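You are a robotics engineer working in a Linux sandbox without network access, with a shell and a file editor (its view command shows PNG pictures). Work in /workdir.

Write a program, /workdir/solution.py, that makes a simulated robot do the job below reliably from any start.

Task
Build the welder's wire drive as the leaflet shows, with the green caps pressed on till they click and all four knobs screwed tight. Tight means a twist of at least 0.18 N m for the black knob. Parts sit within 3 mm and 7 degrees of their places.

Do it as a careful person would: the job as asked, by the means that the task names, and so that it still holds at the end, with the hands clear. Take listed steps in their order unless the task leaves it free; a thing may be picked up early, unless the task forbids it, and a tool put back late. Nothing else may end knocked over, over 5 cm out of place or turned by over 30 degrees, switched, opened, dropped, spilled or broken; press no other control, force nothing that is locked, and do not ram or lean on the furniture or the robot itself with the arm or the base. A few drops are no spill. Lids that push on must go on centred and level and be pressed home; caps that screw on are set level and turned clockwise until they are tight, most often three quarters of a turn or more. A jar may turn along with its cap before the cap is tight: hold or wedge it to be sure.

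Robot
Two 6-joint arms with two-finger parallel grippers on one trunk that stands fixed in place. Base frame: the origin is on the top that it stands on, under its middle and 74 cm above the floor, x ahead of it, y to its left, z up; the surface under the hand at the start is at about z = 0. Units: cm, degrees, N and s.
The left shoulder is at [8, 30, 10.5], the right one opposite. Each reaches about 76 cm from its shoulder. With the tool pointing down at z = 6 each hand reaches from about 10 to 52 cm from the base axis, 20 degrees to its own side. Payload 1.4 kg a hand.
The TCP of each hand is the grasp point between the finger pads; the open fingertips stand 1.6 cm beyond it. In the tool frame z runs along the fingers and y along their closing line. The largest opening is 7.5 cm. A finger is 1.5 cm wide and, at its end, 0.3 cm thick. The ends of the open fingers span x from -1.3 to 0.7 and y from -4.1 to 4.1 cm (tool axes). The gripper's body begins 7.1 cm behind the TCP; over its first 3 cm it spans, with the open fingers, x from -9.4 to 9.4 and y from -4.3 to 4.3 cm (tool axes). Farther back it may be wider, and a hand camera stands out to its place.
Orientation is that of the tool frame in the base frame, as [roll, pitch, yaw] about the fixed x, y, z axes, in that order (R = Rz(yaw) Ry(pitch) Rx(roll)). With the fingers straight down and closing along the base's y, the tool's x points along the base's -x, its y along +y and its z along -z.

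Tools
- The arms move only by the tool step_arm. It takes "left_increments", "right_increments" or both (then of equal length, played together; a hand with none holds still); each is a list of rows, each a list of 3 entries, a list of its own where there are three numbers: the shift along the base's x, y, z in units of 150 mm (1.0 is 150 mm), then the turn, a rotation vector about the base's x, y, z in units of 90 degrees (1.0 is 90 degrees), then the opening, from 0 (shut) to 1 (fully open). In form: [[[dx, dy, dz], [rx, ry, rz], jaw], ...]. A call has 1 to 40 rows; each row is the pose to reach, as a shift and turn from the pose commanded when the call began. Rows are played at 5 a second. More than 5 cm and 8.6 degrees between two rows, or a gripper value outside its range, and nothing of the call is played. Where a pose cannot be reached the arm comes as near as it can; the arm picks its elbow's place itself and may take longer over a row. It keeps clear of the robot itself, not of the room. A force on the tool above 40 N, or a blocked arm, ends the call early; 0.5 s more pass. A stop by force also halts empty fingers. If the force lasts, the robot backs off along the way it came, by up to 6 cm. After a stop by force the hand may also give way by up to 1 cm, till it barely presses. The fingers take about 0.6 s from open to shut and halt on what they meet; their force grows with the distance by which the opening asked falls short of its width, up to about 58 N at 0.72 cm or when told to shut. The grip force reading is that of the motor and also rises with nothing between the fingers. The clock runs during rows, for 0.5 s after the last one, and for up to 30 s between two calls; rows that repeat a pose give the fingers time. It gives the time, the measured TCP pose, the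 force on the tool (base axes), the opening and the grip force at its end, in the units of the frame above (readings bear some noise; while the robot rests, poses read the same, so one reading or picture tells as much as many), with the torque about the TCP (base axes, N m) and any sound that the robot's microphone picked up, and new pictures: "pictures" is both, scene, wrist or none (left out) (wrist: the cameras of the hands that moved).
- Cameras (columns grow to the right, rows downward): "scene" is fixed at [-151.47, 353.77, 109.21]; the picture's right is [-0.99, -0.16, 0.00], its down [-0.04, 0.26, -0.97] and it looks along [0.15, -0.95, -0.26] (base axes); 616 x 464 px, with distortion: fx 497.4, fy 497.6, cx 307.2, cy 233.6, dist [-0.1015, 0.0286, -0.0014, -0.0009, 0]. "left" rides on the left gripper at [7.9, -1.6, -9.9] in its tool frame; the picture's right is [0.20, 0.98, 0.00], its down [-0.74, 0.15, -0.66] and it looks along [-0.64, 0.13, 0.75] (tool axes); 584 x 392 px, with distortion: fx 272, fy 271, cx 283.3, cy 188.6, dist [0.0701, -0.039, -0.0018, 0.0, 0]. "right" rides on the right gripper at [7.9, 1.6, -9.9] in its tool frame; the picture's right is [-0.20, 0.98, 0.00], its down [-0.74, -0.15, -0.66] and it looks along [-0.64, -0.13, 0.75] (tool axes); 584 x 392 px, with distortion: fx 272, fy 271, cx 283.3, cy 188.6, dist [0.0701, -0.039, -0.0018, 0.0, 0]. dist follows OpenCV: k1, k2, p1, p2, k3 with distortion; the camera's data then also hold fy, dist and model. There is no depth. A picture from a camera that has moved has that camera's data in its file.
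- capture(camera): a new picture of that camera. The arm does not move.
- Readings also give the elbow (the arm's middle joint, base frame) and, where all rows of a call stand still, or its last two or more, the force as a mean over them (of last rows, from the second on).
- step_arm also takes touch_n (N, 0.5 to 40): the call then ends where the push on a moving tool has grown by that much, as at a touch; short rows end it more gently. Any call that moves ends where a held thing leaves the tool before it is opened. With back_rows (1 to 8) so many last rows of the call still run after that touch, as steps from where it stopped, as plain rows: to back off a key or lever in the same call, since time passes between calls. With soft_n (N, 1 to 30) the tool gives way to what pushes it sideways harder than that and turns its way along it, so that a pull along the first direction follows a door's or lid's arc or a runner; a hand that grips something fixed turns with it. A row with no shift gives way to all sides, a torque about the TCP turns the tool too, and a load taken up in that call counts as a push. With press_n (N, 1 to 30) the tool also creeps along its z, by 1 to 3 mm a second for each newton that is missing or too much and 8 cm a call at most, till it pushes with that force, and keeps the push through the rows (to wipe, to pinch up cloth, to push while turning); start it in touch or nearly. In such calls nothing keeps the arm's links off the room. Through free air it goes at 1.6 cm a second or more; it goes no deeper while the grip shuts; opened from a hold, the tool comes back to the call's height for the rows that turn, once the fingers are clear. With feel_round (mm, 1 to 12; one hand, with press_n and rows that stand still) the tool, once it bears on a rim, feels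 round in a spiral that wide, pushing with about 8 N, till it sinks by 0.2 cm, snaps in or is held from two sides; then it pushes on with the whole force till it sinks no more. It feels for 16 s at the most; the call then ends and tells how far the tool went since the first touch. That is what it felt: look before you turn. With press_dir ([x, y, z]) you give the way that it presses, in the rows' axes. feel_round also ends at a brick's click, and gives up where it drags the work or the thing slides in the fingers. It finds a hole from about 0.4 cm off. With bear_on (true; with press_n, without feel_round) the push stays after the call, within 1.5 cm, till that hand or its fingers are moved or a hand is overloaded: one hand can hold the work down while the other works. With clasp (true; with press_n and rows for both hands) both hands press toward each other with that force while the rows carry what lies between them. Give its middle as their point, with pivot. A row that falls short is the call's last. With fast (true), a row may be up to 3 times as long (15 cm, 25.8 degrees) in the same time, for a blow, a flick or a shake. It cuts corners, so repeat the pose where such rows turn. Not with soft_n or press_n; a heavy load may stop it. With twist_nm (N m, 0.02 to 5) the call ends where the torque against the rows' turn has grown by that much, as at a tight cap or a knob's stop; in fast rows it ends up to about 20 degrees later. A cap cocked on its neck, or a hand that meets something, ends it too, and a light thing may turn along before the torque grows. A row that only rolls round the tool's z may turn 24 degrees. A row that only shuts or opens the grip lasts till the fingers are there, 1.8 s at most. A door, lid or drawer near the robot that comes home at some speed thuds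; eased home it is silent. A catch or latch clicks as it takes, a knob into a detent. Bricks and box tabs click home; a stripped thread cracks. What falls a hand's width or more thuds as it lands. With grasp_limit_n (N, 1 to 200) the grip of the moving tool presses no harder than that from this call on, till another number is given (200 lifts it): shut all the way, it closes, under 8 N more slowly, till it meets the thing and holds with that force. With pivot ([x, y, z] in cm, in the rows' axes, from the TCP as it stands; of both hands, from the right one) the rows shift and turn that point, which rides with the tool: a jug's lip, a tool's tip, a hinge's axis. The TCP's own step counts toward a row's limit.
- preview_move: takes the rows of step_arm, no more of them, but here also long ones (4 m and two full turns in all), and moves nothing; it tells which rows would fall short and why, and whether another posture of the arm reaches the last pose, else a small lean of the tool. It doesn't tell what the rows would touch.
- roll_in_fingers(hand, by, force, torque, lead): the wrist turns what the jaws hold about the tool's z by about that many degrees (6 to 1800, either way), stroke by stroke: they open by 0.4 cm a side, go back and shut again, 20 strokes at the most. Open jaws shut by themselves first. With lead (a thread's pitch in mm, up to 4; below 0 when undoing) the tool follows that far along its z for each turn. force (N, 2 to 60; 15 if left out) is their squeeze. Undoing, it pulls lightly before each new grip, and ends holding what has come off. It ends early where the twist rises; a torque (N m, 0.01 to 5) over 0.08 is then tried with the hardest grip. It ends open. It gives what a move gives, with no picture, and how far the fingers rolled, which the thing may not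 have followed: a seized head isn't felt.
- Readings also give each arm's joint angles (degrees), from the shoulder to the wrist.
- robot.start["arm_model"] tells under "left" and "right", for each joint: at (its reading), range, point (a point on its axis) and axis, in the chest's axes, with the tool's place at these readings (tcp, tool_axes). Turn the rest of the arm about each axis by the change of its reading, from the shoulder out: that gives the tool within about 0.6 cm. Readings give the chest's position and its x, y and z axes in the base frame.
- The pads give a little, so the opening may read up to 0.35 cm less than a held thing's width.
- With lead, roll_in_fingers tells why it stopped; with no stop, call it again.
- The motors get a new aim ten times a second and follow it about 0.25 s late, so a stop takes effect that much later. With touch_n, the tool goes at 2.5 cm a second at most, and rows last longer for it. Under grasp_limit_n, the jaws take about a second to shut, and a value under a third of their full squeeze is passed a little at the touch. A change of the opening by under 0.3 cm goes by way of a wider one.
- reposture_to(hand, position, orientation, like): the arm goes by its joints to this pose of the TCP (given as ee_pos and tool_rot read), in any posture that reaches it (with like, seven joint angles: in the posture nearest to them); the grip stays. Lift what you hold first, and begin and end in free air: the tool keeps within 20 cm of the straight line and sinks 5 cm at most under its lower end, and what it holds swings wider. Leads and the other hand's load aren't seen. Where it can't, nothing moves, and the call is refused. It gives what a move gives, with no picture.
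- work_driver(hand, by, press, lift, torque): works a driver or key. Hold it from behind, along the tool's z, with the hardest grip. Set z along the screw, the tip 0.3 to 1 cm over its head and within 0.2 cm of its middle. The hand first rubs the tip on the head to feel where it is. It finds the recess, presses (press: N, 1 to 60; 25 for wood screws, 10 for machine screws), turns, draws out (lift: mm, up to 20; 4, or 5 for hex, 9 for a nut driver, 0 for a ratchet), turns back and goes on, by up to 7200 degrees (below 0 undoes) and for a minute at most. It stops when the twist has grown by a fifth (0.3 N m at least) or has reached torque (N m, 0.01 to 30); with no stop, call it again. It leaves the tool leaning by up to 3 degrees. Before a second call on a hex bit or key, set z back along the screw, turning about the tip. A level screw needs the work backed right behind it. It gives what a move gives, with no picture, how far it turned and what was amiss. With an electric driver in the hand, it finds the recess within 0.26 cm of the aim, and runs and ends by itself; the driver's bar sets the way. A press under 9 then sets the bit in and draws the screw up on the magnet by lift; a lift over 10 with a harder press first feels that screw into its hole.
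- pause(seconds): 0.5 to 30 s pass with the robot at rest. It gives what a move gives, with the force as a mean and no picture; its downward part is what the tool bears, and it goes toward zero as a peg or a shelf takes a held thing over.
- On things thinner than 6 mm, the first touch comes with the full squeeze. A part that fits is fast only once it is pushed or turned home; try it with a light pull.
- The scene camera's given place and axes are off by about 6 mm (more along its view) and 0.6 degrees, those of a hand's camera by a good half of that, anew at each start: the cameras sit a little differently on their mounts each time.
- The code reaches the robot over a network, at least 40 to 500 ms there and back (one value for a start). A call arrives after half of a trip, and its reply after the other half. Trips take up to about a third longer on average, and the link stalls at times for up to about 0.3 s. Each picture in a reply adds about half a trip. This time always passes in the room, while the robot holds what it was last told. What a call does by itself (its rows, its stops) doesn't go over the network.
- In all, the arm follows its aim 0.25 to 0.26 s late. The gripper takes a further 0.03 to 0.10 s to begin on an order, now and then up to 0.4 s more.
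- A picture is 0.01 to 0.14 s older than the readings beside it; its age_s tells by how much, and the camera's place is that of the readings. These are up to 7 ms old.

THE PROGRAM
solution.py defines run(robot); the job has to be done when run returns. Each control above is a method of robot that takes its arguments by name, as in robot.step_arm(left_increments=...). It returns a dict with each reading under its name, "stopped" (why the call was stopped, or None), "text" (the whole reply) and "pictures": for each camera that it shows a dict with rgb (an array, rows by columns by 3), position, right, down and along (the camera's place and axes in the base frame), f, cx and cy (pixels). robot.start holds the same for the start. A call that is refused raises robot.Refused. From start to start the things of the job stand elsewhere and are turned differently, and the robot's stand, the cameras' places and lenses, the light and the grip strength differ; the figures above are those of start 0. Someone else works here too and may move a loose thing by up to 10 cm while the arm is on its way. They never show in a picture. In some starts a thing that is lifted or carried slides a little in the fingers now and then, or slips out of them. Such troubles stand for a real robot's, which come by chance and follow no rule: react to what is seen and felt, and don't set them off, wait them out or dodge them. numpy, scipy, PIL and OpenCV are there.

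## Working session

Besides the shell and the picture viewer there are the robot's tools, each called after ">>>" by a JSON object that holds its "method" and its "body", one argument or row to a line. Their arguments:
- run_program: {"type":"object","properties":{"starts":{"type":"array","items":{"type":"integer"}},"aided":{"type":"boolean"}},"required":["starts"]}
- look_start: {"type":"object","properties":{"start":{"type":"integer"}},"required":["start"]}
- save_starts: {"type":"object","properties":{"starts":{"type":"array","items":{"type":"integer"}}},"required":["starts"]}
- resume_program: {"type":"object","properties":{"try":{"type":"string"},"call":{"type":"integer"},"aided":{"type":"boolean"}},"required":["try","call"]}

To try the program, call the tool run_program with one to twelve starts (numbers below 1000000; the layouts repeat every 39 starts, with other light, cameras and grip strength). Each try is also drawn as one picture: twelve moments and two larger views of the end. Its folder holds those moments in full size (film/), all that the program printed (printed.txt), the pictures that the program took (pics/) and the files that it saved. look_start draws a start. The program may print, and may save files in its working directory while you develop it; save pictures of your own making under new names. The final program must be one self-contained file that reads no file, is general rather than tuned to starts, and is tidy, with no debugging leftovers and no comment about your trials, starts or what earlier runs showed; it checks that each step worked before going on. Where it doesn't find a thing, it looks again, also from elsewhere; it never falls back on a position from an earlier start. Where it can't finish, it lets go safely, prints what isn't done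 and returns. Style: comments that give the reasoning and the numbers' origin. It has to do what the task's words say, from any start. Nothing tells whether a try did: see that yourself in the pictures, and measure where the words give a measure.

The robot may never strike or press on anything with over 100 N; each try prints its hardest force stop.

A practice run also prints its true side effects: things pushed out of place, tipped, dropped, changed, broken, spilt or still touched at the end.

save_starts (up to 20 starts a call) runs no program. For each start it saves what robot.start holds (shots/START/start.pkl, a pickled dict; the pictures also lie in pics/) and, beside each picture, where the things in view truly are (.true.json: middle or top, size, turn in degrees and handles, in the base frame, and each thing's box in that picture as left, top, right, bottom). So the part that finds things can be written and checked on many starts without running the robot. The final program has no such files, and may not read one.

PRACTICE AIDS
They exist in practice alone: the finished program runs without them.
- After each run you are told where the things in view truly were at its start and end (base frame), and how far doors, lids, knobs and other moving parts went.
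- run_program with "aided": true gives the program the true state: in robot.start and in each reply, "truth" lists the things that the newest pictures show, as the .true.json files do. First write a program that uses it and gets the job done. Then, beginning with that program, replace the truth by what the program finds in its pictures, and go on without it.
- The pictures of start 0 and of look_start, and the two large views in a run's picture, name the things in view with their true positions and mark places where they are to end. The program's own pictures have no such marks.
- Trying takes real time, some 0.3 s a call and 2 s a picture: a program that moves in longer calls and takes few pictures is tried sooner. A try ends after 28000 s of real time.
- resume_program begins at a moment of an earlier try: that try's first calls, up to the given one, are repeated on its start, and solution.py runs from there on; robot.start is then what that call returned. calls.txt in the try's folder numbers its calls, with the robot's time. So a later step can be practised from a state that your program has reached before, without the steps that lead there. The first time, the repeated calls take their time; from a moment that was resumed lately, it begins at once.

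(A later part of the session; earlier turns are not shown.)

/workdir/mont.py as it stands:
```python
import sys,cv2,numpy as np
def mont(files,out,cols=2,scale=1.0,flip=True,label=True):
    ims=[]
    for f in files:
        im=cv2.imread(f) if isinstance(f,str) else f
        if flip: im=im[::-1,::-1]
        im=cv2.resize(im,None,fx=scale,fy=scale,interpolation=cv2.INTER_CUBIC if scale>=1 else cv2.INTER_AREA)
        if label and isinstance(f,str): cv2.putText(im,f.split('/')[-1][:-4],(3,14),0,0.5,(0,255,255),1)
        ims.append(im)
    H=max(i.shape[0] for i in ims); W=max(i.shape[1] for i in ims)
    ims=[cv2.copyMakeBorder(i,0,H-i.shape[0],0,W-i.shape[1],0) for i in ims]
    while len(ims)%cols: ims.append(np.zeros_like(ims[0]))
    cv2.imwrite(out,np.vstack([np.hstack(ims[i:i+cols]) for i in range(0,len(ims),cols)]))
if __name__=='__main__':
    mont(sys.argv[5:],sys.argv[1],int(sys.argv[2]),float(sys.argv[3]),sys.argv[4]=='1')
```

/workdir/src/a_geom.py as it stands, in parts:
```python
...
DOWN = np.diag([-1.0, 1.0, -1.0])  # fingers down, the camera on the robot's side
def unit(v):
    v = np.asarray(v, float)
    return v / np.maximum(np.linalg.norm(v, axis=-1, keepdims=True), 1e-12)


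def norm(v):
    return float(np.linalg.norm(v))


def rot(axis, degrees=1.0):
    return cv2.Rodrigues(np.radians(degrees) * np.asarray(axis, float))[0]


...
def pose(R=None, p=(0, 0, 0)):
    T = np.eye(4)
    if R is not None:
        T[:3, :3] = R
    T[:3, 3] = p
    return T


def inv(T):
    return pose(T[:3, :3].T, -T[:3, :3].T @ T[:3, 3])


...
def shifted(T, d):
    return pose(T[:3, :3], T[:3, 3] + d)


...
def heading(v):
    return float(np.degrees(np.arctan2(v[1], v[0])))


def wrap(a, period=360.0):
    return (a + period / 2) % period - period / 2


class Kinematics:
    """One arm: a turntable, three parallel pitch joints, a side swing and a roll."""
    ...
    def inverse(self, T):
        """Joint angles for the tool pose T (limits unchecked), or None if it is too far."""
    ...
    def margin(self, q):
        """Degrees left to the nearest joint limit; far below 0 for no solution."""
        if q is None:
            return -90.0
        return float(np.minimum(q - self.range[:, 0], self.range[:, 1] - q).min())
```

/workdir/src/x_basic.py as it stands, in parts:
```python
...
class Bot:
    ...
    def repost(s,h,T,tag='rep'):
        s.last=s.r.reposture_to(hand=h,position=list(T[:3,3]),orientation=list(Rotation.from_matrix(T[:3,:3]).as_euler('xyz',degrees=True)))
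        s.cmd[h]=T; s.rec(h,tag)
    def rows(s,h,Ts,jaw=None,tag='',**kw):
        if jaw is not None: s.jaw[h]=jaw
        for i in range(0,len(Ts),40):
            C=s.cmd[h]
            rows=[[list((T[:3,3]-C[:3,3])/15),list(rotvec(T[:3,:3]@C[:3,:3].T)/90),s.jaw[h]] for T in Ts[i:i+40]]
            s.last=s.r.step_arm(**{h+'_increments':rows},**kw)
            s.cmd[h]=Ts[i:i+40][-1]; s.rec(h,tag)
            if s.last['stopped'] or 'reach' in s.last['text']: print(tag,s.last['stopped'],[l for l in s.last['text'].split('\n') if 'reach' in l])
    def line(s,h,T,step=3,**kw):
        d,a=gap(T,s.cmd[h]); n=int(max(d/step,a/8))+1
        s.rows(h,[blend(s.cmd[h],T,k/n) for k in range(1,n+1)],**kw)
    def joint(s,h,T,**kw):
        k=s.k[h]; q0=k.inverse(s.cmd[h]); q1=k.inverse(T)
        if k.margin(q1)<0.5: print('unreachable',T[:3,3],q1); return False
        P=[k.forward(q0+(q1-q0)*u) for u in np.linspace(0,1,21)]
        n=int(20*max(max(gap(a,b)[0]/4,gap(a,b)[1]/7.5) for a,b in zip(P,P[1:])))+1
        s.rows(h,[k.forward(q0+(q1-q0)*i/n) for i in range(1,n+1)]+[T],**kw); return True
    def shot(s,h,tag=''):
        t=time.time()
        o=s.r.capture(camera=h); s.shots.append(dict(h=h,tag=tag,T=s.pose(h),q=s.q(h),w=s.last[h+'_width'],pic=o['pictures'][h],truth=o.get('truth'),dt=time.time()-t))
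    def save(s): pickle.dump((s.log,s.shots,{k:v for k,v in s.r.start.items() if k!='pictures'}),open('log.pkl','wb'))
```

View /tmp/a.png

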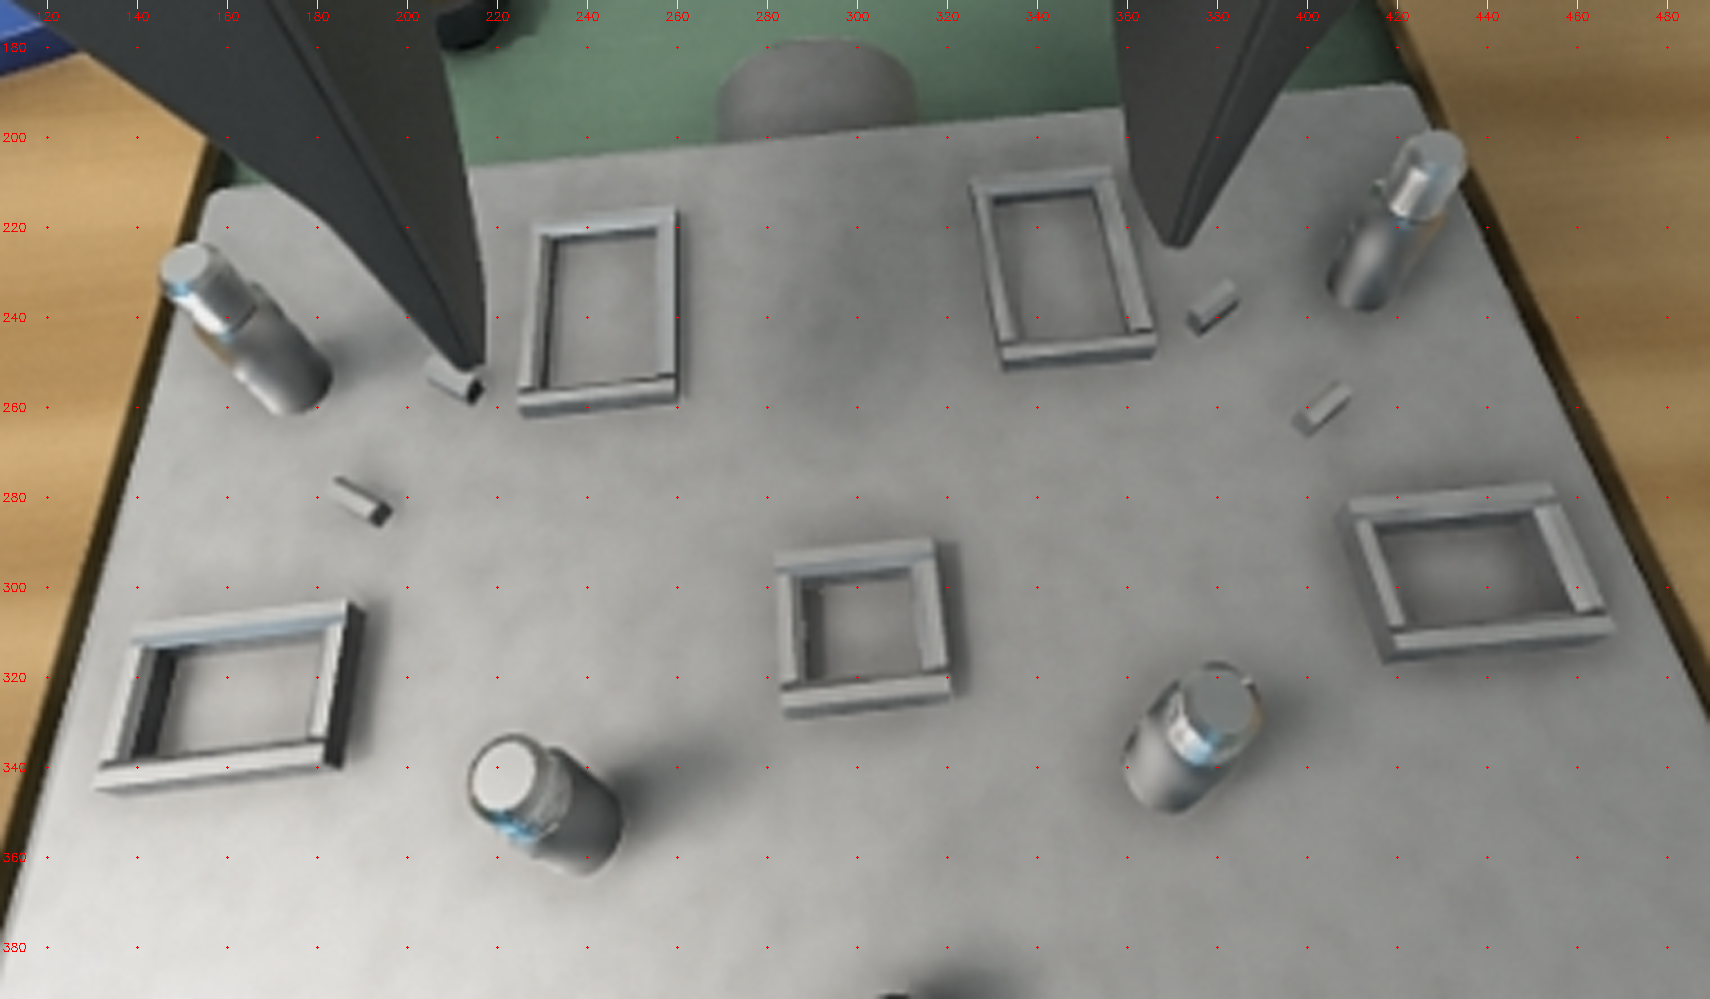

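View /tmp/b.png

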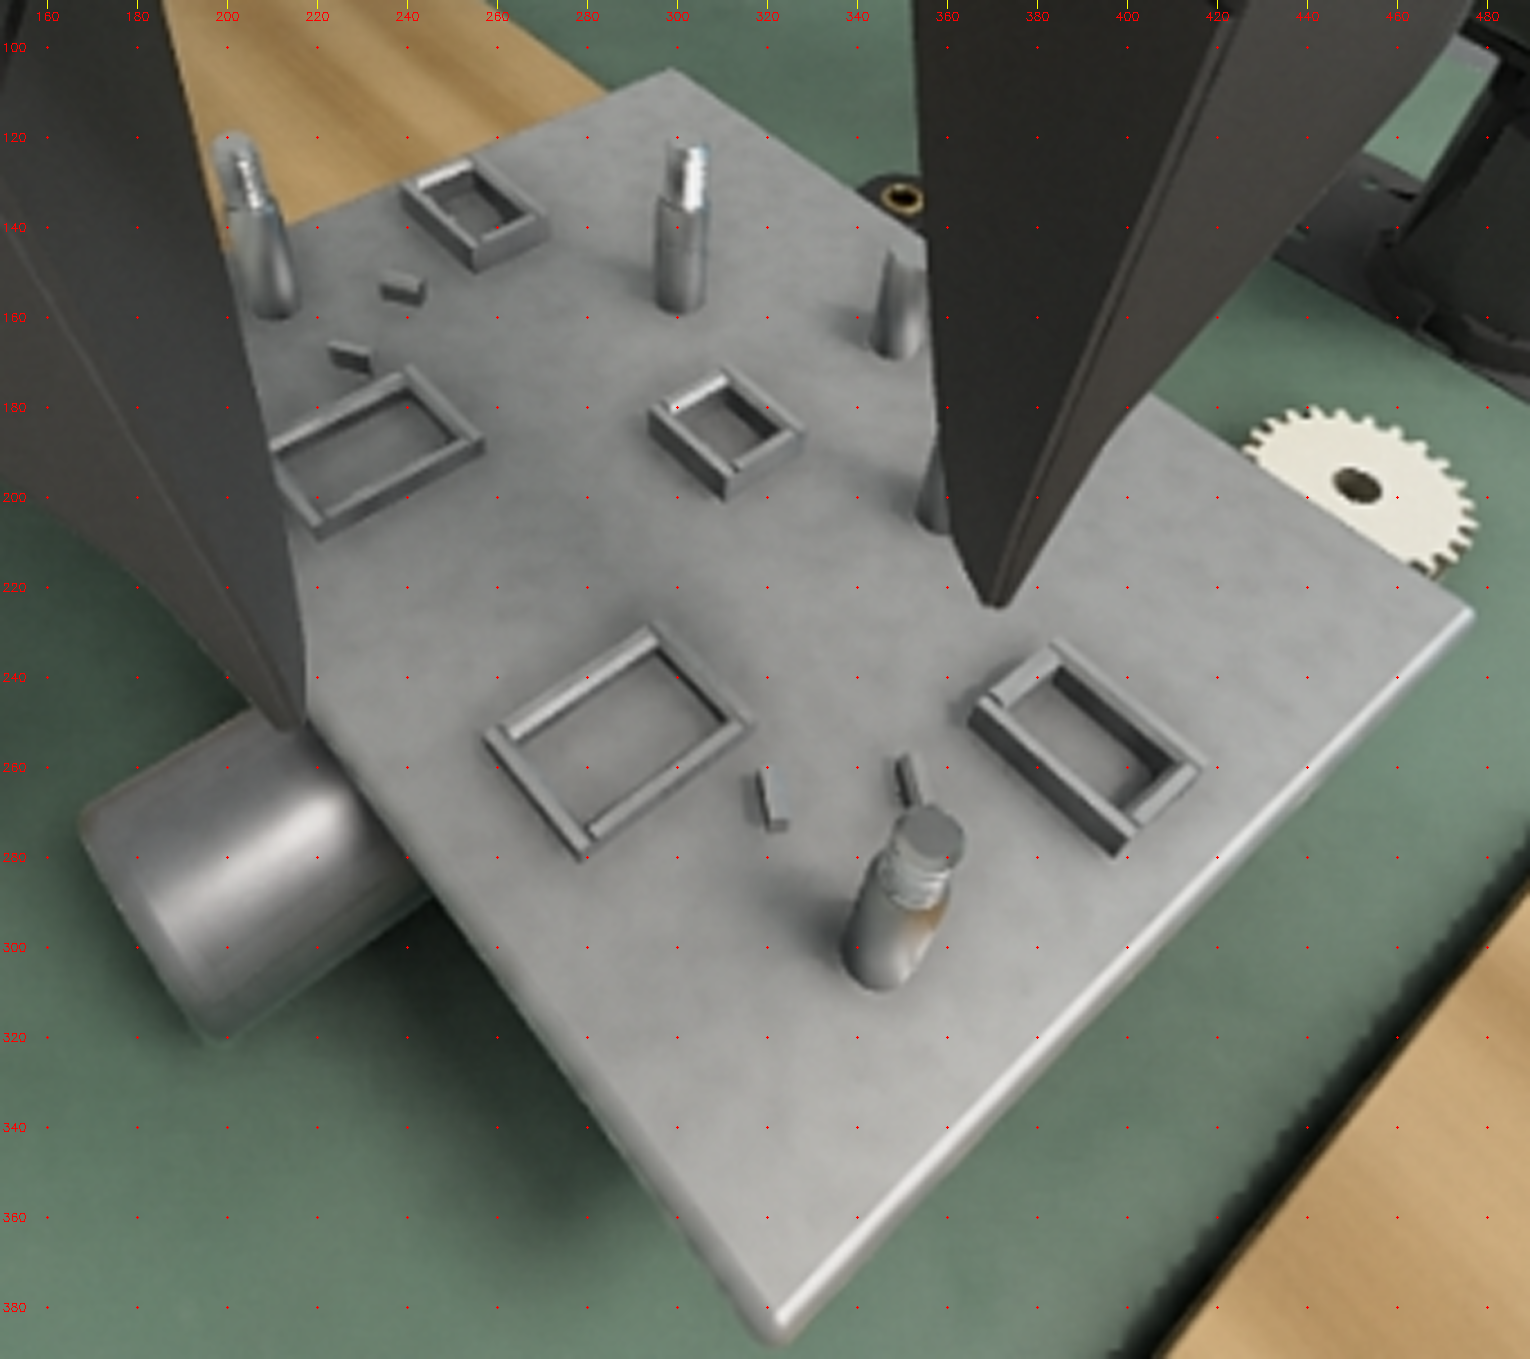

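```bash
cd /workdir; cat > t1.py <<'E'
exec(open('src/a_geom.py').read())
import pickle
np.set_printoptions(precision=2,suppress=True,linewidth=200)
def ray(c,uv,z=0):
    K=np.array([[c['f'],0,c['cx']],[0,c['fy'],c['cy']],[0,0,1]])
    n=cv2.undistortPoints(np.array(uv,float).reshape(-1,1,2),K,np.array(c['dist'])).reshape(-1,2)
    d=n[:,:1]*c['right']+n[:,1:]*c['down']+c['along']
    return c['position']+d*((z-c['position'][2])/d[:,2:])
if __name__=='__main__':
    d=pickle.load(open('shots/29/start.pkl','rb')); c=d['pictures']['scene']; print({k:v for k,v in c.items() if k!='rgb'})
    print(ray(c,(np.array([[849,964],[572,787],[408,1297],[452,1297],[472,1158],[494,1184],[599,1105],[578,1082],[310,900],[357,955]])-[0,696])/1.5))
    print('wall',ray(c,(np.array([[700,1098],[920,1290]])-[0,696])/1.5,-74+8))
    d=pickle.load(open('shots/13/start.pkl','rb')); c=d['pictures']['scene']
    print(ray(c,(np.array([[858,642],[640,232],[468,561],[507,561],[204,508],[213,477],[339,482],[333,525],[556,291],[352,280]]))/1.5),ray(c,np.array([[351,114],[582,130]])/1.5,26.5))
    chest=pose(np.array(d['chest axes']).T,d['chest position'])
    for h in ('right',):
        k=Kinematics(d['arm_model'][h],chest)
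        T=pose(Rotation.from_euler('xyz',d[h+'_tool_rot'],degrees=True).as_matrix(),d[h+'_ee_pos'])
        c=d['pictures'][h]; C=pose(np.array([c['right'],c['down'],c['along']]).T,c['position']); M=inv(T)@C
        for sg in (1,-1):
          for tilt in (0,10,20,30):
            for r in (15,25,35,45):
                best=None
                for z in range(15,55):
                    C=pose(rot(Y,-tilt)@np.array([sg*X,-sg*Y,-Z]).T,[6+r,-30,z]); q=k.inverse(C@inv(M))
                    if k.margin(q)>2: best=(z,q,(C@inv(M))[:3,3])
                print(sg,tilt,r,best)
E
python3 t1.py
```

```text
{'position': array([-10.01,  -4.34,  62.81]), 'right': array([-0.59, -0.81,  0.  ]), 'down': array([-0.67,  0.49, -0.55]), 'along': array([ 0.45, -0.33, -0.83]), 'f': 315.5, 'cx': 307.2, 'cy': 233.6, 'fy': 315.6, 'dist': array([-0.1 ,  0.03, -0.  , -0.  ,  0.  ]), 'model': 'radial', 'age_s': 0.107}
[[  -4.93 -101.21    0.  ]
 [  73.31 -101.06    0.  ]
 [  -1.83   -2.43    0.  ]
 [  -4.92   -6.74    0.  ]
 [   7.9   -19.23    0.  ]
 [   3.2   -19.43    0.  ]
 [   3.31  -39.38    0.  ]
 [   8.05  -39.54   -0.  ]
 [  71.24  -24.95    0.  ]
 [  51.49  -25.22   -0.  ]]
wall [[  -0.21 -103.87  -66.  ]
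 [ -72.98 -106.88  -66.  ]]
[[ -3.69 -50.07   0.  ]
 [ 73.96 -30.61   0.  ]
 [  1.49   1.1   -0.  ]
 [  2.08  -4.15   0.  ]
 [  3.27  40.35   0.  ]
 [  7.95  40.99   0.  ]
 [ 10.01  21.38   0.  ]
 [  3.79  20.57   0.  ]
 [ 52.78 -10.93   0.  ]
 [ 50.94  30.37   0.  ]] [[ 66.54  29.65  26.5 ]
 [ 65.67 -11.12  26.5 ]]
1 0 15 (25, array([-40.95,  -2.23, 125.97,  85.97,  60.3 ,  29.34]), array([ 20.98, -29.6 ,  12.12]))
1 0 25 (27, array([-28.03,  12.07, 104.59,  85.59,  54.61,  43.12]), array([ 30.98, -29.6 ,  14.12]))
1 0 35 (25, array([-21.  ,  31.37,  81.83,  84.14,  52.23,  51.36]), array([ 40.98, -29.6 ,  12.12]))
1 0 45 (18, array([-16.71,  58.71,  50.03,  85.32,  51.06,  56.63]), array([ 50.98, -29.6 ,   5.12]))
1 10 15 (27, array([-40.01,  -4.66, 122.15,  85.93,  54.08,  26.88]), array([ 23.22, -29.6 ,  14.31]))
1 10 25 (30, array([-27.54,   9.75,  99.25,  85.16,  50.04,  41.86]), array([ 33.22, -29.6 ,  17.31]))
1 10 35 (29, array([-20.72,  28.96,  75.35,  84.11,  48.7 ,  50.68]), array([ 43.22, -29.6 ,  16.31]))
1 10 45 (23, array([-16.53,  55.98,  42.9 ,  85.85,  48.22,  56.25]), array([ 53.22, -29.6 ,  10.31]))
1 20 15 (29, array([-39.18,  -6.66, 117.97,  85.55,  47.81,  25.06]), array([ 25.39, -29.6 ,  16.89]))
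1 20 25 (33, array([-27.11,   8.14,  93.21,  84.26,  45.44,  41.37]), array([ 35.39, -29.6 ,  20.89]))
1 20 35 (33, array([-20.47,  27.85,  67.04,  84.14,  45.17,  50.72]), array([ 45.39, -29.6 ,  20.89]))
1 20 45 (27, array([-16.36,  55.7 ,  33.53,  85.74,  45.39,  56.48]), array([ 55.39, -29.6 ,  14.89]))
1 30 15 (31, array([-38.47,  -8.31, 113.51,  84.62,  41.56,  23.99]), array([ 27.42, -29.6 ,  19.84]))
1 30 25 (37, array([-26.74,   7.62,  83.73,  85.03,  40.91,  41.8 ]), array([ 37.42, -29.6 ,  25.84]))
1 30 35 (37, array([-20.25,  28.36,  56.34,  84.34,  41.74,  51.56]), array([ 47.42, -29.6 ,  25.84]))
1 30 45 (29, array([-16.22,  54.02,  31.64,  79.05,  42.66,  57.39]), array([ 57.42, -29.6 ,  17.84]))
-1 0 15 (24, array([ 44.28,  -3.76, 130.09,  84.92, 118.05, -49.39]), array([ 21.02, -30.4 ,  11.12]))
-1 0 25 (27, array([ 29.72,   9.12, 108.25,  85.94, 124.77, -64.56]), array([ 31.02, -30.4 ,  14.12]))
-1 0 35 (26, array([ 21.97,  27.48,  85.51,  85.01, 127.51, -73.54]), array([ 41.02, -30.4 ,  13.12]))
-1 0 45 (20, array([ 17.33,  52.6 ,  56.92,  84.98, 128.81, -79.21]), array([ 51.02, -30.4 ,   7.12]))
-1 10 15 (26, array([ 43.17,  -6.15, 126.82,  84.76, 124.66, -46.7 ]), array([ 23.25, -30.4 ,  13.32]))
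-1 10 25 (30, array([ 29.16,   6.89, 103.34,  85.19, 129.59, -63.19]), array([ 33.25, -30.4 ,  17.32]))
-1 10 35 (30, array([ 21.65,  25.27,  79.24,  84.66, 131.19, -72.81]), array([ 43.25, -30.4 ,  17.32]))
-1 10 45 (25, array([ 17.12,  50.11,  49.85,  85.25, 131.76, -78.81]), array([ 53.25, -30.4 ,  12.32]))
-1 20 15 (28, array([ 42.08,  -8.16, 123.17,  84.27, 131.33, -44.71]), array([ 25.42, -30.4 ,  15.9 ]))
-1 20 25 (33, array([ 28.6 ,   5.31,  97.8 ,  83.91, 134.43, -62.65]), array([ 35.42, -30.4 ,  20.9 ]))
-1 20 35 (34, array([ 21.33,  24.27,  71.36,  84.21, 134.86, -72.85]), array([ 45.42, -30.4 ,  21.9 ]))
-1 20 45 (29, array([ 16.92,  49.56,  41.64,  84.27, 134.68, -79.06]), array([ 55.42, -30.4 ,  16.9 ]))
-1 30 15 (31, array([ 41.04, -10.03, 117.09,  85.55, 137.99, -43.54]), array([ 27.45, -30.4 ,  19.86]))
-1 30 25 (37, array([ 28.07,   4.66,  89.04,  84.17, 139.19, -63.12]), array([ 37.45, -30.4 ,  25.86]))
-1 30 35 (38, array([ 21.03,  24.67,  61.5 ,  83.67, 138.43, -73.77]), array([ 47.45, -30.4 ,  26.86]))
-1 30 45 (32, array([ 16.72,  49.87,  34.28,  81.04, 137.5 , -80.04]), array([ 57.45, -30.4 ,  20.86]))
```

```bash
cd /workdir; cat src/a_geom.py src/x_basic.py > solution.py; cat >> solution.py <<'E'
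def run(robot):
    b=Bot(robot); h='right'; k=b.k[h]; kl=b.k['left']
    def tool(h,p,tilt,roll):
        az=heading(np.array(p)-b.k[h].base); return pose(rot(Z,az)@rot(Y,-tilt)@DOWN@rot(Z,roll),p)
    try:
        things={}
        b.repost(h,pose(rot(Y,-10)@DOWN,[38,-30,17])); b.repost('left',pose(rot(Y,-10)@DOWN,[38,30,17]))
        for p in ([22,-58,16],[26,-8,16]):
            b.joint(h,tool(h,p,3,0)); b.shot(h,'look')
            for t in b.shots[-1]['truth']: things[(t['name'],tuple(t['centre']))]=t
        for t in robot.start['truth']: things[(t['name'],tuple(t['centre']))]=t
        P=np.array([32,-8,14.])
        def leftview(roll,off=(5,-1,-1),tilt=85):
            T=tool('left',P,tilt,roll); return shifted(T,-T[:3,:3]@np.array(off,float))
        away=leftview(90,(5,-1,10),60)
        b.joint('left',away,jaw=0)
        # the bare gripper
        b.joint(h,tool(h,P,0,0),jaw=0.5)
        b.joint('left',shifted(leftview(90,(3,-1,6)),[0,0,3]))
        for r in (-110,-70,-20,30,70,110):
            b.joint(h,tool(h,P,0,r)); b.shot('left','grip'); b.shots[-1]['other']=(b.pose(h),b.last[h+'_width'])
        b.joint('left',away)
        done=set()
        for key,t in sorted(things.items(),key=lambda kt:abs(norm(np.array(kt[1]['centre'])-k.base)-28)):
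            n=t['name']; c=np.array(t['centre'])
            if n in done or n.split()[-1] not in ('gear','knob','cap','guide','pinion','arm','roller','tensioner') or t['tilt']>5: continue
            yaw=t['yaw']+(90 if 'tens' in n else 0) if n.split()[-1] in ('guide','arm','tensioner') else heading(c-k.base)
            az=heading(c-k.base); yaw=az+wrap(yaw-az,180)
            tip=np.array([c[0],c[1],t['foot_top_z'][0]+(1.2 if 'guide' in n else 0.2)])
            for tilt in (0,5,10,15,20,25,30,35):
                R=rot(rot(Z,az)@Y,-tilt)@rot(Z,yaw)@DOWN; G=pose(R,tip-1.6*R[:,2])
                if k.margin(k.inverse(shifted(G,[0,0,4])))>2: break
            else: continue
            done.add(n); print(n,c,tilt)
            up=pose(rot(rot(Z,az)@Y,-12)@R,G[:3,3]+[0,0,11]-3*unit(c-k.base))
            if not b.joint(h,up,jaw=0.9): continue
            b.line(h,shifted(G,[0,0,4])); b.shot(h,n+' above')
            b.line(h,G,step=1,touch_n=10); 
            if b.last['stopped']: b.cmd[h]=b.pose(h)
            b.shot(h,n+' at')
            b.rows(h,[b.cmd[h]]*2,jaw=0,grasp_limit_n=25); print(b.last[h+'_width'],b.last[h+'_finger_force'],b.pose(h)[:3,3]-G[:3,3]); G=b.cmd[h]
            b.line(h,shifted(G,[0,0,4])); b.line(h,up)
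            b.joint(h,tool(h,P,0,0)); b.shot(h,n+' held')
            b.joint('left',leftview(90))
            for tl,r in ((0,-70),(0,-20),(0,30),(60,0)):
                b.joint(h,tool(h,P,tl,r)); b.shot('left',n+' side'); b.shots[-1]['other']=(b.pose(h),b.last[h+'_width'])
            b.joint('left',away)
            b.joint(h,up); b.line(h,shifted(G,[0,0,4])); b.line(h,shifted(G,[0,0,.1]),step=1); b.rows(h,[b.cmd[h]]*2,jaw=0.9); b.line(h,shifted(G,[0,0,4])); b.line(h,up)
    finally: b.save()
E
```

```text
(no output)
```

>>> {"method": "run_program", "body": {
  "starts": [2,18],
  "aided": true
}}

```text
start 2: the program ran to its end; ended at 361 s after 282 calls; force stops 0; side effects: none; picture: runs/006_start2/film.png
truly, at the start (base frame, cm): white drive gear middle [17.4, -11.5, 0.6], turned -53.0 degrees; grooved steel roller middle [49.2, 6.4, 0.6], turned 134.0 degrees; blue pressure arm middle [47.9, -14.9, 2.6], turned -70.0 degrees; yellow wire guide middle [39.7, -12.3, 2.3], turned -14.0 degrees; white drive gear middle [17.1, -28.2, 0.6], turned -51.0 degrees; grooved steel roller middle [51.7, -71.3, 0.6], turned 163.0 degrees; yellow wire guide middle [48.6, -46.4, 0.6], turned -19.0 degrees; brass pinion middle [48.1, -5.9, 2.1], turned -36.0 degrees; black knob middle [48.6, -26.2, 0.9], turned -103.0 degrees; wire drive body middle [33.5, -35.0, 4.9], turned -90.0 degrees; contact tip box middle [53.5, 20.0, 1.4], turned -90.0 degrees; orange spatter blanket middle [24.5, 38.9, 2.3], its own corners [[22.6, 40.0, 0.1], [19.7, 25.6, 2.7], [24.0, 37.9, 6.7], [31.9, 54.5, 0.6]], 24% lying open; leaflet middle [62.5, -35.0, 13.3], turned -90.0 degrees; drive parts board middle [34.5, -10.0, 0.5], turned -90.0 degrees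; gas nozzle box middle [61.5, 20.0, 1.8], turned -90.0 degrees; blanket weight middle [32.4, 58.5, 2.3], turned -90.0 degrees
truly, at the end (base frame, cm): white drive gear middle [14.3, -7.2, 0.6], turned -55.0 degrees; grooved steel roller middle [49.2, 6.4, 0.6], turned 134.0 degrees; blue pressure arm middle [47.9, -14.9, 2.6], turned -70.0 degrees; red tensioner middle [26.6, 7.0, 1.0], turned 72.0 degrees; black pressure roller middle [31.2, -0.1, 1.5], turned 31.0 degrees; yellow wire guide middle [39.4, -11.1, 2.3], turned -27.0 degrees; white drive gear middle [17.1, -28.2, 0.6], turned -51.0 degrees; blue pressure arm middle [32.8, -67.1, 2.6], turned -6.0 degrees; black pressure roller middle [9.9, -42.6, 0.6], turned -114.0 degrees; brass pinion middle [48.1, -5.9, 2.1], turned -36.0 degrees; orange middle guide middle [10.7, -69.8, 1.4], turned 77.0 degrees; green axle cap middle [23.5, -14.6, 1.6], turned 105.0 degrees; black knob middle [48.6, -26.2, 0.9], turned -103.0 degrees; black knob middle [18.1, -41.9, 0.9], turned 21.0 degrees; contact tip box middle [53.5, 20.0, 1.4], turned -90.0 degrees; drive parts board middle [34.5, -10.0, 0.5], turned -90.0 degrees
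cm and 7.0 degrees)']
 None ['right hand out of reach, approached as far as the arm can: row 2 (row 2: joint 4 at its end (1 is at the shoulder); short by 0.2 cm and 8.0 degrees)']
 None ['right hand out of reach, approached as far as the arm can: row 1 (row 1: joint 6 at its end (1 is at the shoulder); short by 1.6 cm and 4.0 degrees)']
 None ['right hand out of reach, approached as far as the arm can: row 1 (row 1: joint 6 at its end (1 is at the shoulder); short by 1.6 cm and 3.0 degrees)']
 None ['right hand out of reach, approached as far as the arm can: row 2 (row 2: joint 4 at its end (1 is at the shoulder); short by 2.6 cm and 4.0 degrees)']
grooved steel roller [49.2  6.4  0.6] 25
 None ['right hand out of reach, approached as far as the arm can: row 3 (row 3: joint 4 at its end (1 is at the shoulder); short by 2.8 cm and 5.0 degrees)']
 None ['right hand out of reach, approached as far as the arm can: row 2 (row 2: joint 6 at its end (1 is at the shoulder); short by 0.9 cm and 1.0 degrees)']
0.0 4.2 [-14.4428809  -58.70431698  19.47990754]
 None ['right hand out of reach, approached as far as the arm can: row 2 (row 2: joint 4 at its end (1 is at the shoulder); short by 1.0 cm and 1.0 degrees)']
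 None ['right hand out of reach, approached as far as the arm can: row 1 (row 1: joint 4 at its end (1 is at the shoulder); short by 2.8 cm and 5.0 degrees)']
 None ['right hand out of reach, approached as far as the arm can: row 1 (row 1: joint 4 at its end (1 is at the shoulder); short by 0.3 cm and 7.0 degrees)']
 None ['right hand out of reach, approached as far as the arm can: row 1 (row 1: joint 6 at its end (1 is at the shoulder); short by 0.1 cm and 5.0 degrees)']
 None ['right hand out of reach, approached as far as the arm can: row 1 (row 1: joint 6 at its end (1 is at the shoulder); short by 0.1 cm and 7.0 degrees)']
 None ['right hand out of reach, approached as far as the arm can: row 2 (row 2: joint 4 at its end (1 is at the shoulder); short by 0.3 cm and 8.0 degrees)']
 None ['right hand out of reach, approached as far as the arm can: row 1 (row 1: joint 6 at its end (1 is at the shoulder); short by 2.5 cm and 3.0 degrees)']
 None ['right hand out of reach, approached as far as the arm can: row 1 (row 1: joint 6 at its end (1 is at the shoulder); short by 1.7 cm and 3.0 degrees)']
 None ['right hand out of reach, approached as far as the arm can: row 2 (row 2: joint 4, 5 at its end (1 is at the shoulder); short by 2.6 cm and 4.0 degrees)']

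start 18: the program ran to its end; ended at 438 s after 282 calls; force stops 0; side effects: none; picture: runs/006_start18/film.png
truly, at the start (base frame, cm): white drive gear middle [35.8, -9.0, 1.5], turned 76.0 degrees; blue pressure arm middle [28.4, -18.1, 2.6], turned -167.0 degrees; red tensioner middle [42.5, -16.6, 1.9], turned -145.0 degrees; blue pressure arm middle [44.5, -51.9, 2.6], turned -117.0 degrees; brass pinion middle [48.0, -1.6, 2.1], turned -78.0 degrees; black knob middle [48.6, -27.6, 0.9], turned -82.0 degrees; wire drive body middle [33.5, -35.0, 4.9], turned -90.0 degrees; contact tip box middle [53.5, 20.0, 1.4], turned -90.0 degrees; orange spatter blanket middle [24.5, 38.9, 2.3], its own corners [[22.6, 40.0, 0.1], [19.7, 25.6, 2.7], [24.0, 37.9, 6.7], [31.9, 54.5, 0.6]], 24% lying open; leaflet middle [62.5, -35.0, 13.3], turned -90.0 degrees; drive parts board middle [34.5, -10.0, 0.5], turned -90.0 degrees; gas nozzle box middle [61.5, 20.0, 1.8], turned -90.0 degrees; blanket weight middle [32.4, 58.5, 2.3], turned -90.0 degrees; drive roller box middle [69.5, 20.0, 1.6], turned -90.0 degrees; red blanket tray middle [58.0, 55.0, 1.5], turned -90.0 degrees; drive parts board middle [34.5, -60.0, 0.5], turned -90.0 degrees
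truly, at the end (base frame, cm): white drive gear middle [35.9, -8.4, 1.5], turned 82.0 degrees; grooved steel roller middle [31.9, 5.8, 0.6], turned -75.0 degrees; blue pressure arm middle [28.4, -18.1, 2.6], turned -167.0 degrees; red tensioner middle [41.9, -16.5, 1.9], turned -173.0 degrees; yellow wire guide middle [31.7, -9.9, 1.5], turned -118.0 degrees; white drive gear middle [18.5, -61.3, 1.1], turned -173.0 degrees; grooved steel roller middle [12.4, -66.1, 0.6], turned 57.0 degrees; blue pressure arm middle [44.5, -51.9, 2.6], turned -117.0 degrees; red tensioner middle [26.0, -75.4, 1.0], turned 126.0 degrees; black pressure roller middle [52.1, -74.2, 0.6], turned 71.0 degrees; yellow wire guide middle [17.5, -51.1, 0.6], turned 101.0 degrees; brass pinion middle [48.0, -1.7, 2.1], turned -78.0 degrees; green axle cap middle [22.3, -15.6, 1.6], turned 174.0 degrees; black knob middle [48.6, -27.6, 0.9], turned -82.0 degrees; green axle cap middle [14.0, -56.5, 0.7], turned 170.0 degrees; black knob middle [16.2, -32.4, 0.9], turned -115.0 degrees
0.39  1.08]
red tensioner [ 42.5 -16.6   1.9] 0
1.54 21.0 [-0.26 -0.74  0.22]
black pressure roller [18.   7.2  0.6] 0
 None ['right hand out of reach, approached as far as the arm can: row 12 (row 12: the arm would meet the other arm; short by 2.0 cm and 8.0 degrees)']
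 None ['right hand out of reach, approached as far as the arm can: row 1 (row 1: the arm would meet the other arm; short by 2.5 cm and 4.0 degrees)']
 None ['right hand out of reach, approached as far as the arm can: row 4 (row 4: the arm would meet the other arm; short by 0.5 cm and 0.0 degrees)']
0.0 2.8 [ 8.57 -9.3   8.57]
 None ['right hand out of reach, approached as far as the arm can: row 2 (row 2: the arm would meet the other arm; short by 1.4 cm and 0.0 degrees)']
 None ['right hand out of reach, approached as far as the arm can: row 2 (row 2: joint 4 at its end (1 is at the shoulder); short by 0.2 cm and 4.0 degrees)']
 None ['right hand out of reach, approached as far as the arm can: row 3 (row 3: joint 4 at its end (1 is at the shoulder); short by 0.2 cm and 7.0 degrees)']
orange middle guide [ 39.9 -62.1   2.3] 10
 None ["right hand out of reach, approached as far as the arm can: row 1 (row 1: the arm can't take that pose from this posture; short by 1.2 cm and 2.0 degrees)"]
 stopped in row 2 (right hand): the force on the tool changed by as much as was asked; the commanded pose now lies on the row's line, as far along as the tool got []
0.09 0.2 [ 6.17165437 -7.74112551 13.4343076 ]
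 None ['right hand out of reach, approached as far as the arm can: row 1 (row 1: joint 4 at its end (1 is at the shoulder); short by 1.0 cm and 0.0 degrees)']
 None ['left hand out of reach, approached as far as the arm can: row 2 (row 2: the arm would meet the other arm; short by 2.2 cm and 4.0 degrees)']
 None ['right hand out of reach, approached as far as the arm can: row 1 (row 1: the arm would meet the other arm; short by 0.2 cm and 7.0 degrees)']
 None ['right hand out of reach, approached as far as the arm can: row 6 (row 6: joint 6 at its end (1 is at the shoulder); short by 0.8 cm and 5.0 degrees)']
brass pinion [48.  -1.6  2.1] 15
 stopped in row 3 (right hand): the force on the tool changed by as much as was asked; the commanded pose now lies on the row's line, as far along as the tool got []
0.0 41.8 [-6.73684088  4.66179582  0.47451868]
 None ['right hand out of reach, approached as far as the arm can: row 7 (row 7: the arm would meet the other arm; short by 0.1 cm and 7.0 degrees)']
```

```bash
cd /workdir; head -c 2500 runs/006_start2/printed.txt; echo; echo; head -c 1200 runs/006_start18/printed.txt; python3 - <<'E'
import pickle,cv2
from mont import mont
L,S,st=pickle.load(open('runs/006_start2/log.pkl','rb'))
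ims=[]
for i,s in enumerate(S):
    im=s['pic']['rgb'][::-1,::-1,::-1].copy(); cv2.putText(im,str(i)+s['tag'],(5,20),0,0.7,(0,255,255),2); ims.append(im)
mont(ims[2:14],'/tmp/a.png',3,1,flip=False)
L,S,st=pickle.load(open('runs/006_start18/log.pkl','rb'))
ims=[]
for i,s in enumerate(S):
    im=s['pic']['rgb'][::-1,::-1,::-1][140:392,160:430].copy(); cv2.putText(im,str(i)+s['tag'][-10:],(5,20),0,0.5,(0,255,255),1); ims.append(im)
mont(ims[8:64],'/tmp/b.png',7,1,flip=False)
E
```

```text
 None ['left hand out of reach, approached as far as the arm can: row 12 (row 12: the arm would meet the other arm; short by 0.6 cm and 2.0 degrees)']
black knob [16.6 -2.5  0.9] 0
 stopped in row 5 (right hand): the force on the tool changed by as much as was asked; the commanded pose now lies on the row's line, as far along as the tool got []
2.58 25.7 [-0.06 -0.06  0.52]
 None ['right hand out of reach, approached as far as the arm can: row 3 (row 3: the arm would meet the other arm; short by 1.3 cm and 2.0 degrees)']
 None ['left hand out of reach, approached as far as the arm can: row 1 (row 1: the arm would meet the other arm; short by 3.3 cm and 5.0 degrees)']
green axle cap [ 23.5 -14.6   1.6] 0
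0.0 40.9 [-7.76  2.72  0.01]
 None ['left hand out of reach, approached as far as the arm can: row 2 (row 2: the arm would meet the other arm; short by 3.0 cm and 5.0 degrees)']
 None ['right hand out of reach, approached as far as the arm can: row 7 (row 7: the arm would meet the other arm; short by 0.1 cm and 4.0 degrees)']
 None ['left hand out of reach, approached as far as the arm can: row 2 (row 2: joint 4 at its end (1 is at the shoulder); short by 0.3 cm and 1.0 degrees)']
white drive gear [ 17.4 -11.5   0.6] 0
 stopped in row 5 (right hand): the force on the tool changed by as much as was asked; the commanded pose now lies on the row's line, as far along as the tool got []
0.03 0.0 [-7.87  2.62  0.37]
 None ['left hand out of reach, approached as far as the arm can: row 3 (row 3: the arm would meet the other arm; short by 1.1 cm and 3.0 degrees)']
 None ['right hand out of reach, approached as far as the arm can: row 1 (row 1: the arm would meet the other arm; short by 0.2 cm and 7.0 degrees)']
 None ['left hand out of reach, approached as far as the arm can: row 3 (row 3: joint 4 at its end (1 is at the shoulder); short by 1.1 cm and 3.0 degrees)']
yellow wire guide [ 39.7 -12.3   2.3] 0
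3.33 21.0 [0.01 0.01 0.08]
 None ['right hand out of reach, approached as far as the arm can: row 7 (row 7: the arm would meet the other arm; short by 0.1 cm and 4.0 degrees)']
 None ['right hand out of reach, approached as far as the arm can: row 8 (row 8: joint 6 at its end (1 is at the shoulder); short by 0.2 cm and 4.0 degrees)']
black pressure roller [31.2  0.2  1.5] 0
2.92 25.5 [-1.01  0.98  0.34]
 None ['right hand out of reach, approached as far as the arm can: row 10 (row 10: joint 4 at its end (1 is at the shoulder); short by 0.3 cm and 7.0 degrees)']
or

 None ['left hand out of reach, approached as far as the arm can: row 13 (row 13: the arm would meet the other arm; short by 2.1 cm and 7.0 degrees)']
green axle cap [ 13.  -56.5   0.7] 0
1.5 26.6 [-0.04  0.03  0.15]
 None ['right hand out of reach, approached as far as the arm can: row 7 (row 7: the arm would meet the other arm; short by 0.1 cm and 4.0 degrees)']
blue pressure arm [ 28.4 -18.1   2.6] 0
 stopped in row 5 (right hand): the force on the tool changed by as much as was asked; the commanded pose now lies on the row's line, as far along as the tool got []
0.0 41.6 [-0.13 -0.51  2.26]
 None ['right hand out of reach, approached as far as the arm can: row 7 (row 7: the arm would meet the other arm; short by 0.1 cm and 5.0 degrees)']
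black knob [17.8 -8.3  0.9] 0
2.53 21.3 [-0.24 -0.66  0.16]
yellow wire guide [30.2 -9.8  2.3] 0
0.51 33.7 [-0.27 -0.88  0.33]
grooved steel roller [ 11.7 -65.6   0.6] 0
3.52 22.3 [-0.49 -0.63  0.35]
white drive gear [35.8 -9.   1.5] 0
0.0 41.4 [-0.23 -0.39  1.08]
red tensioner [ 42.5 -16.6   1.9] 0
1.54 21.0 [-0.26 -0.74  0.22]
black pressure roller [18.   7.2  0.6] 0
 None ['right hand out of reach, approached as far as the arm can: row 12 (r
```

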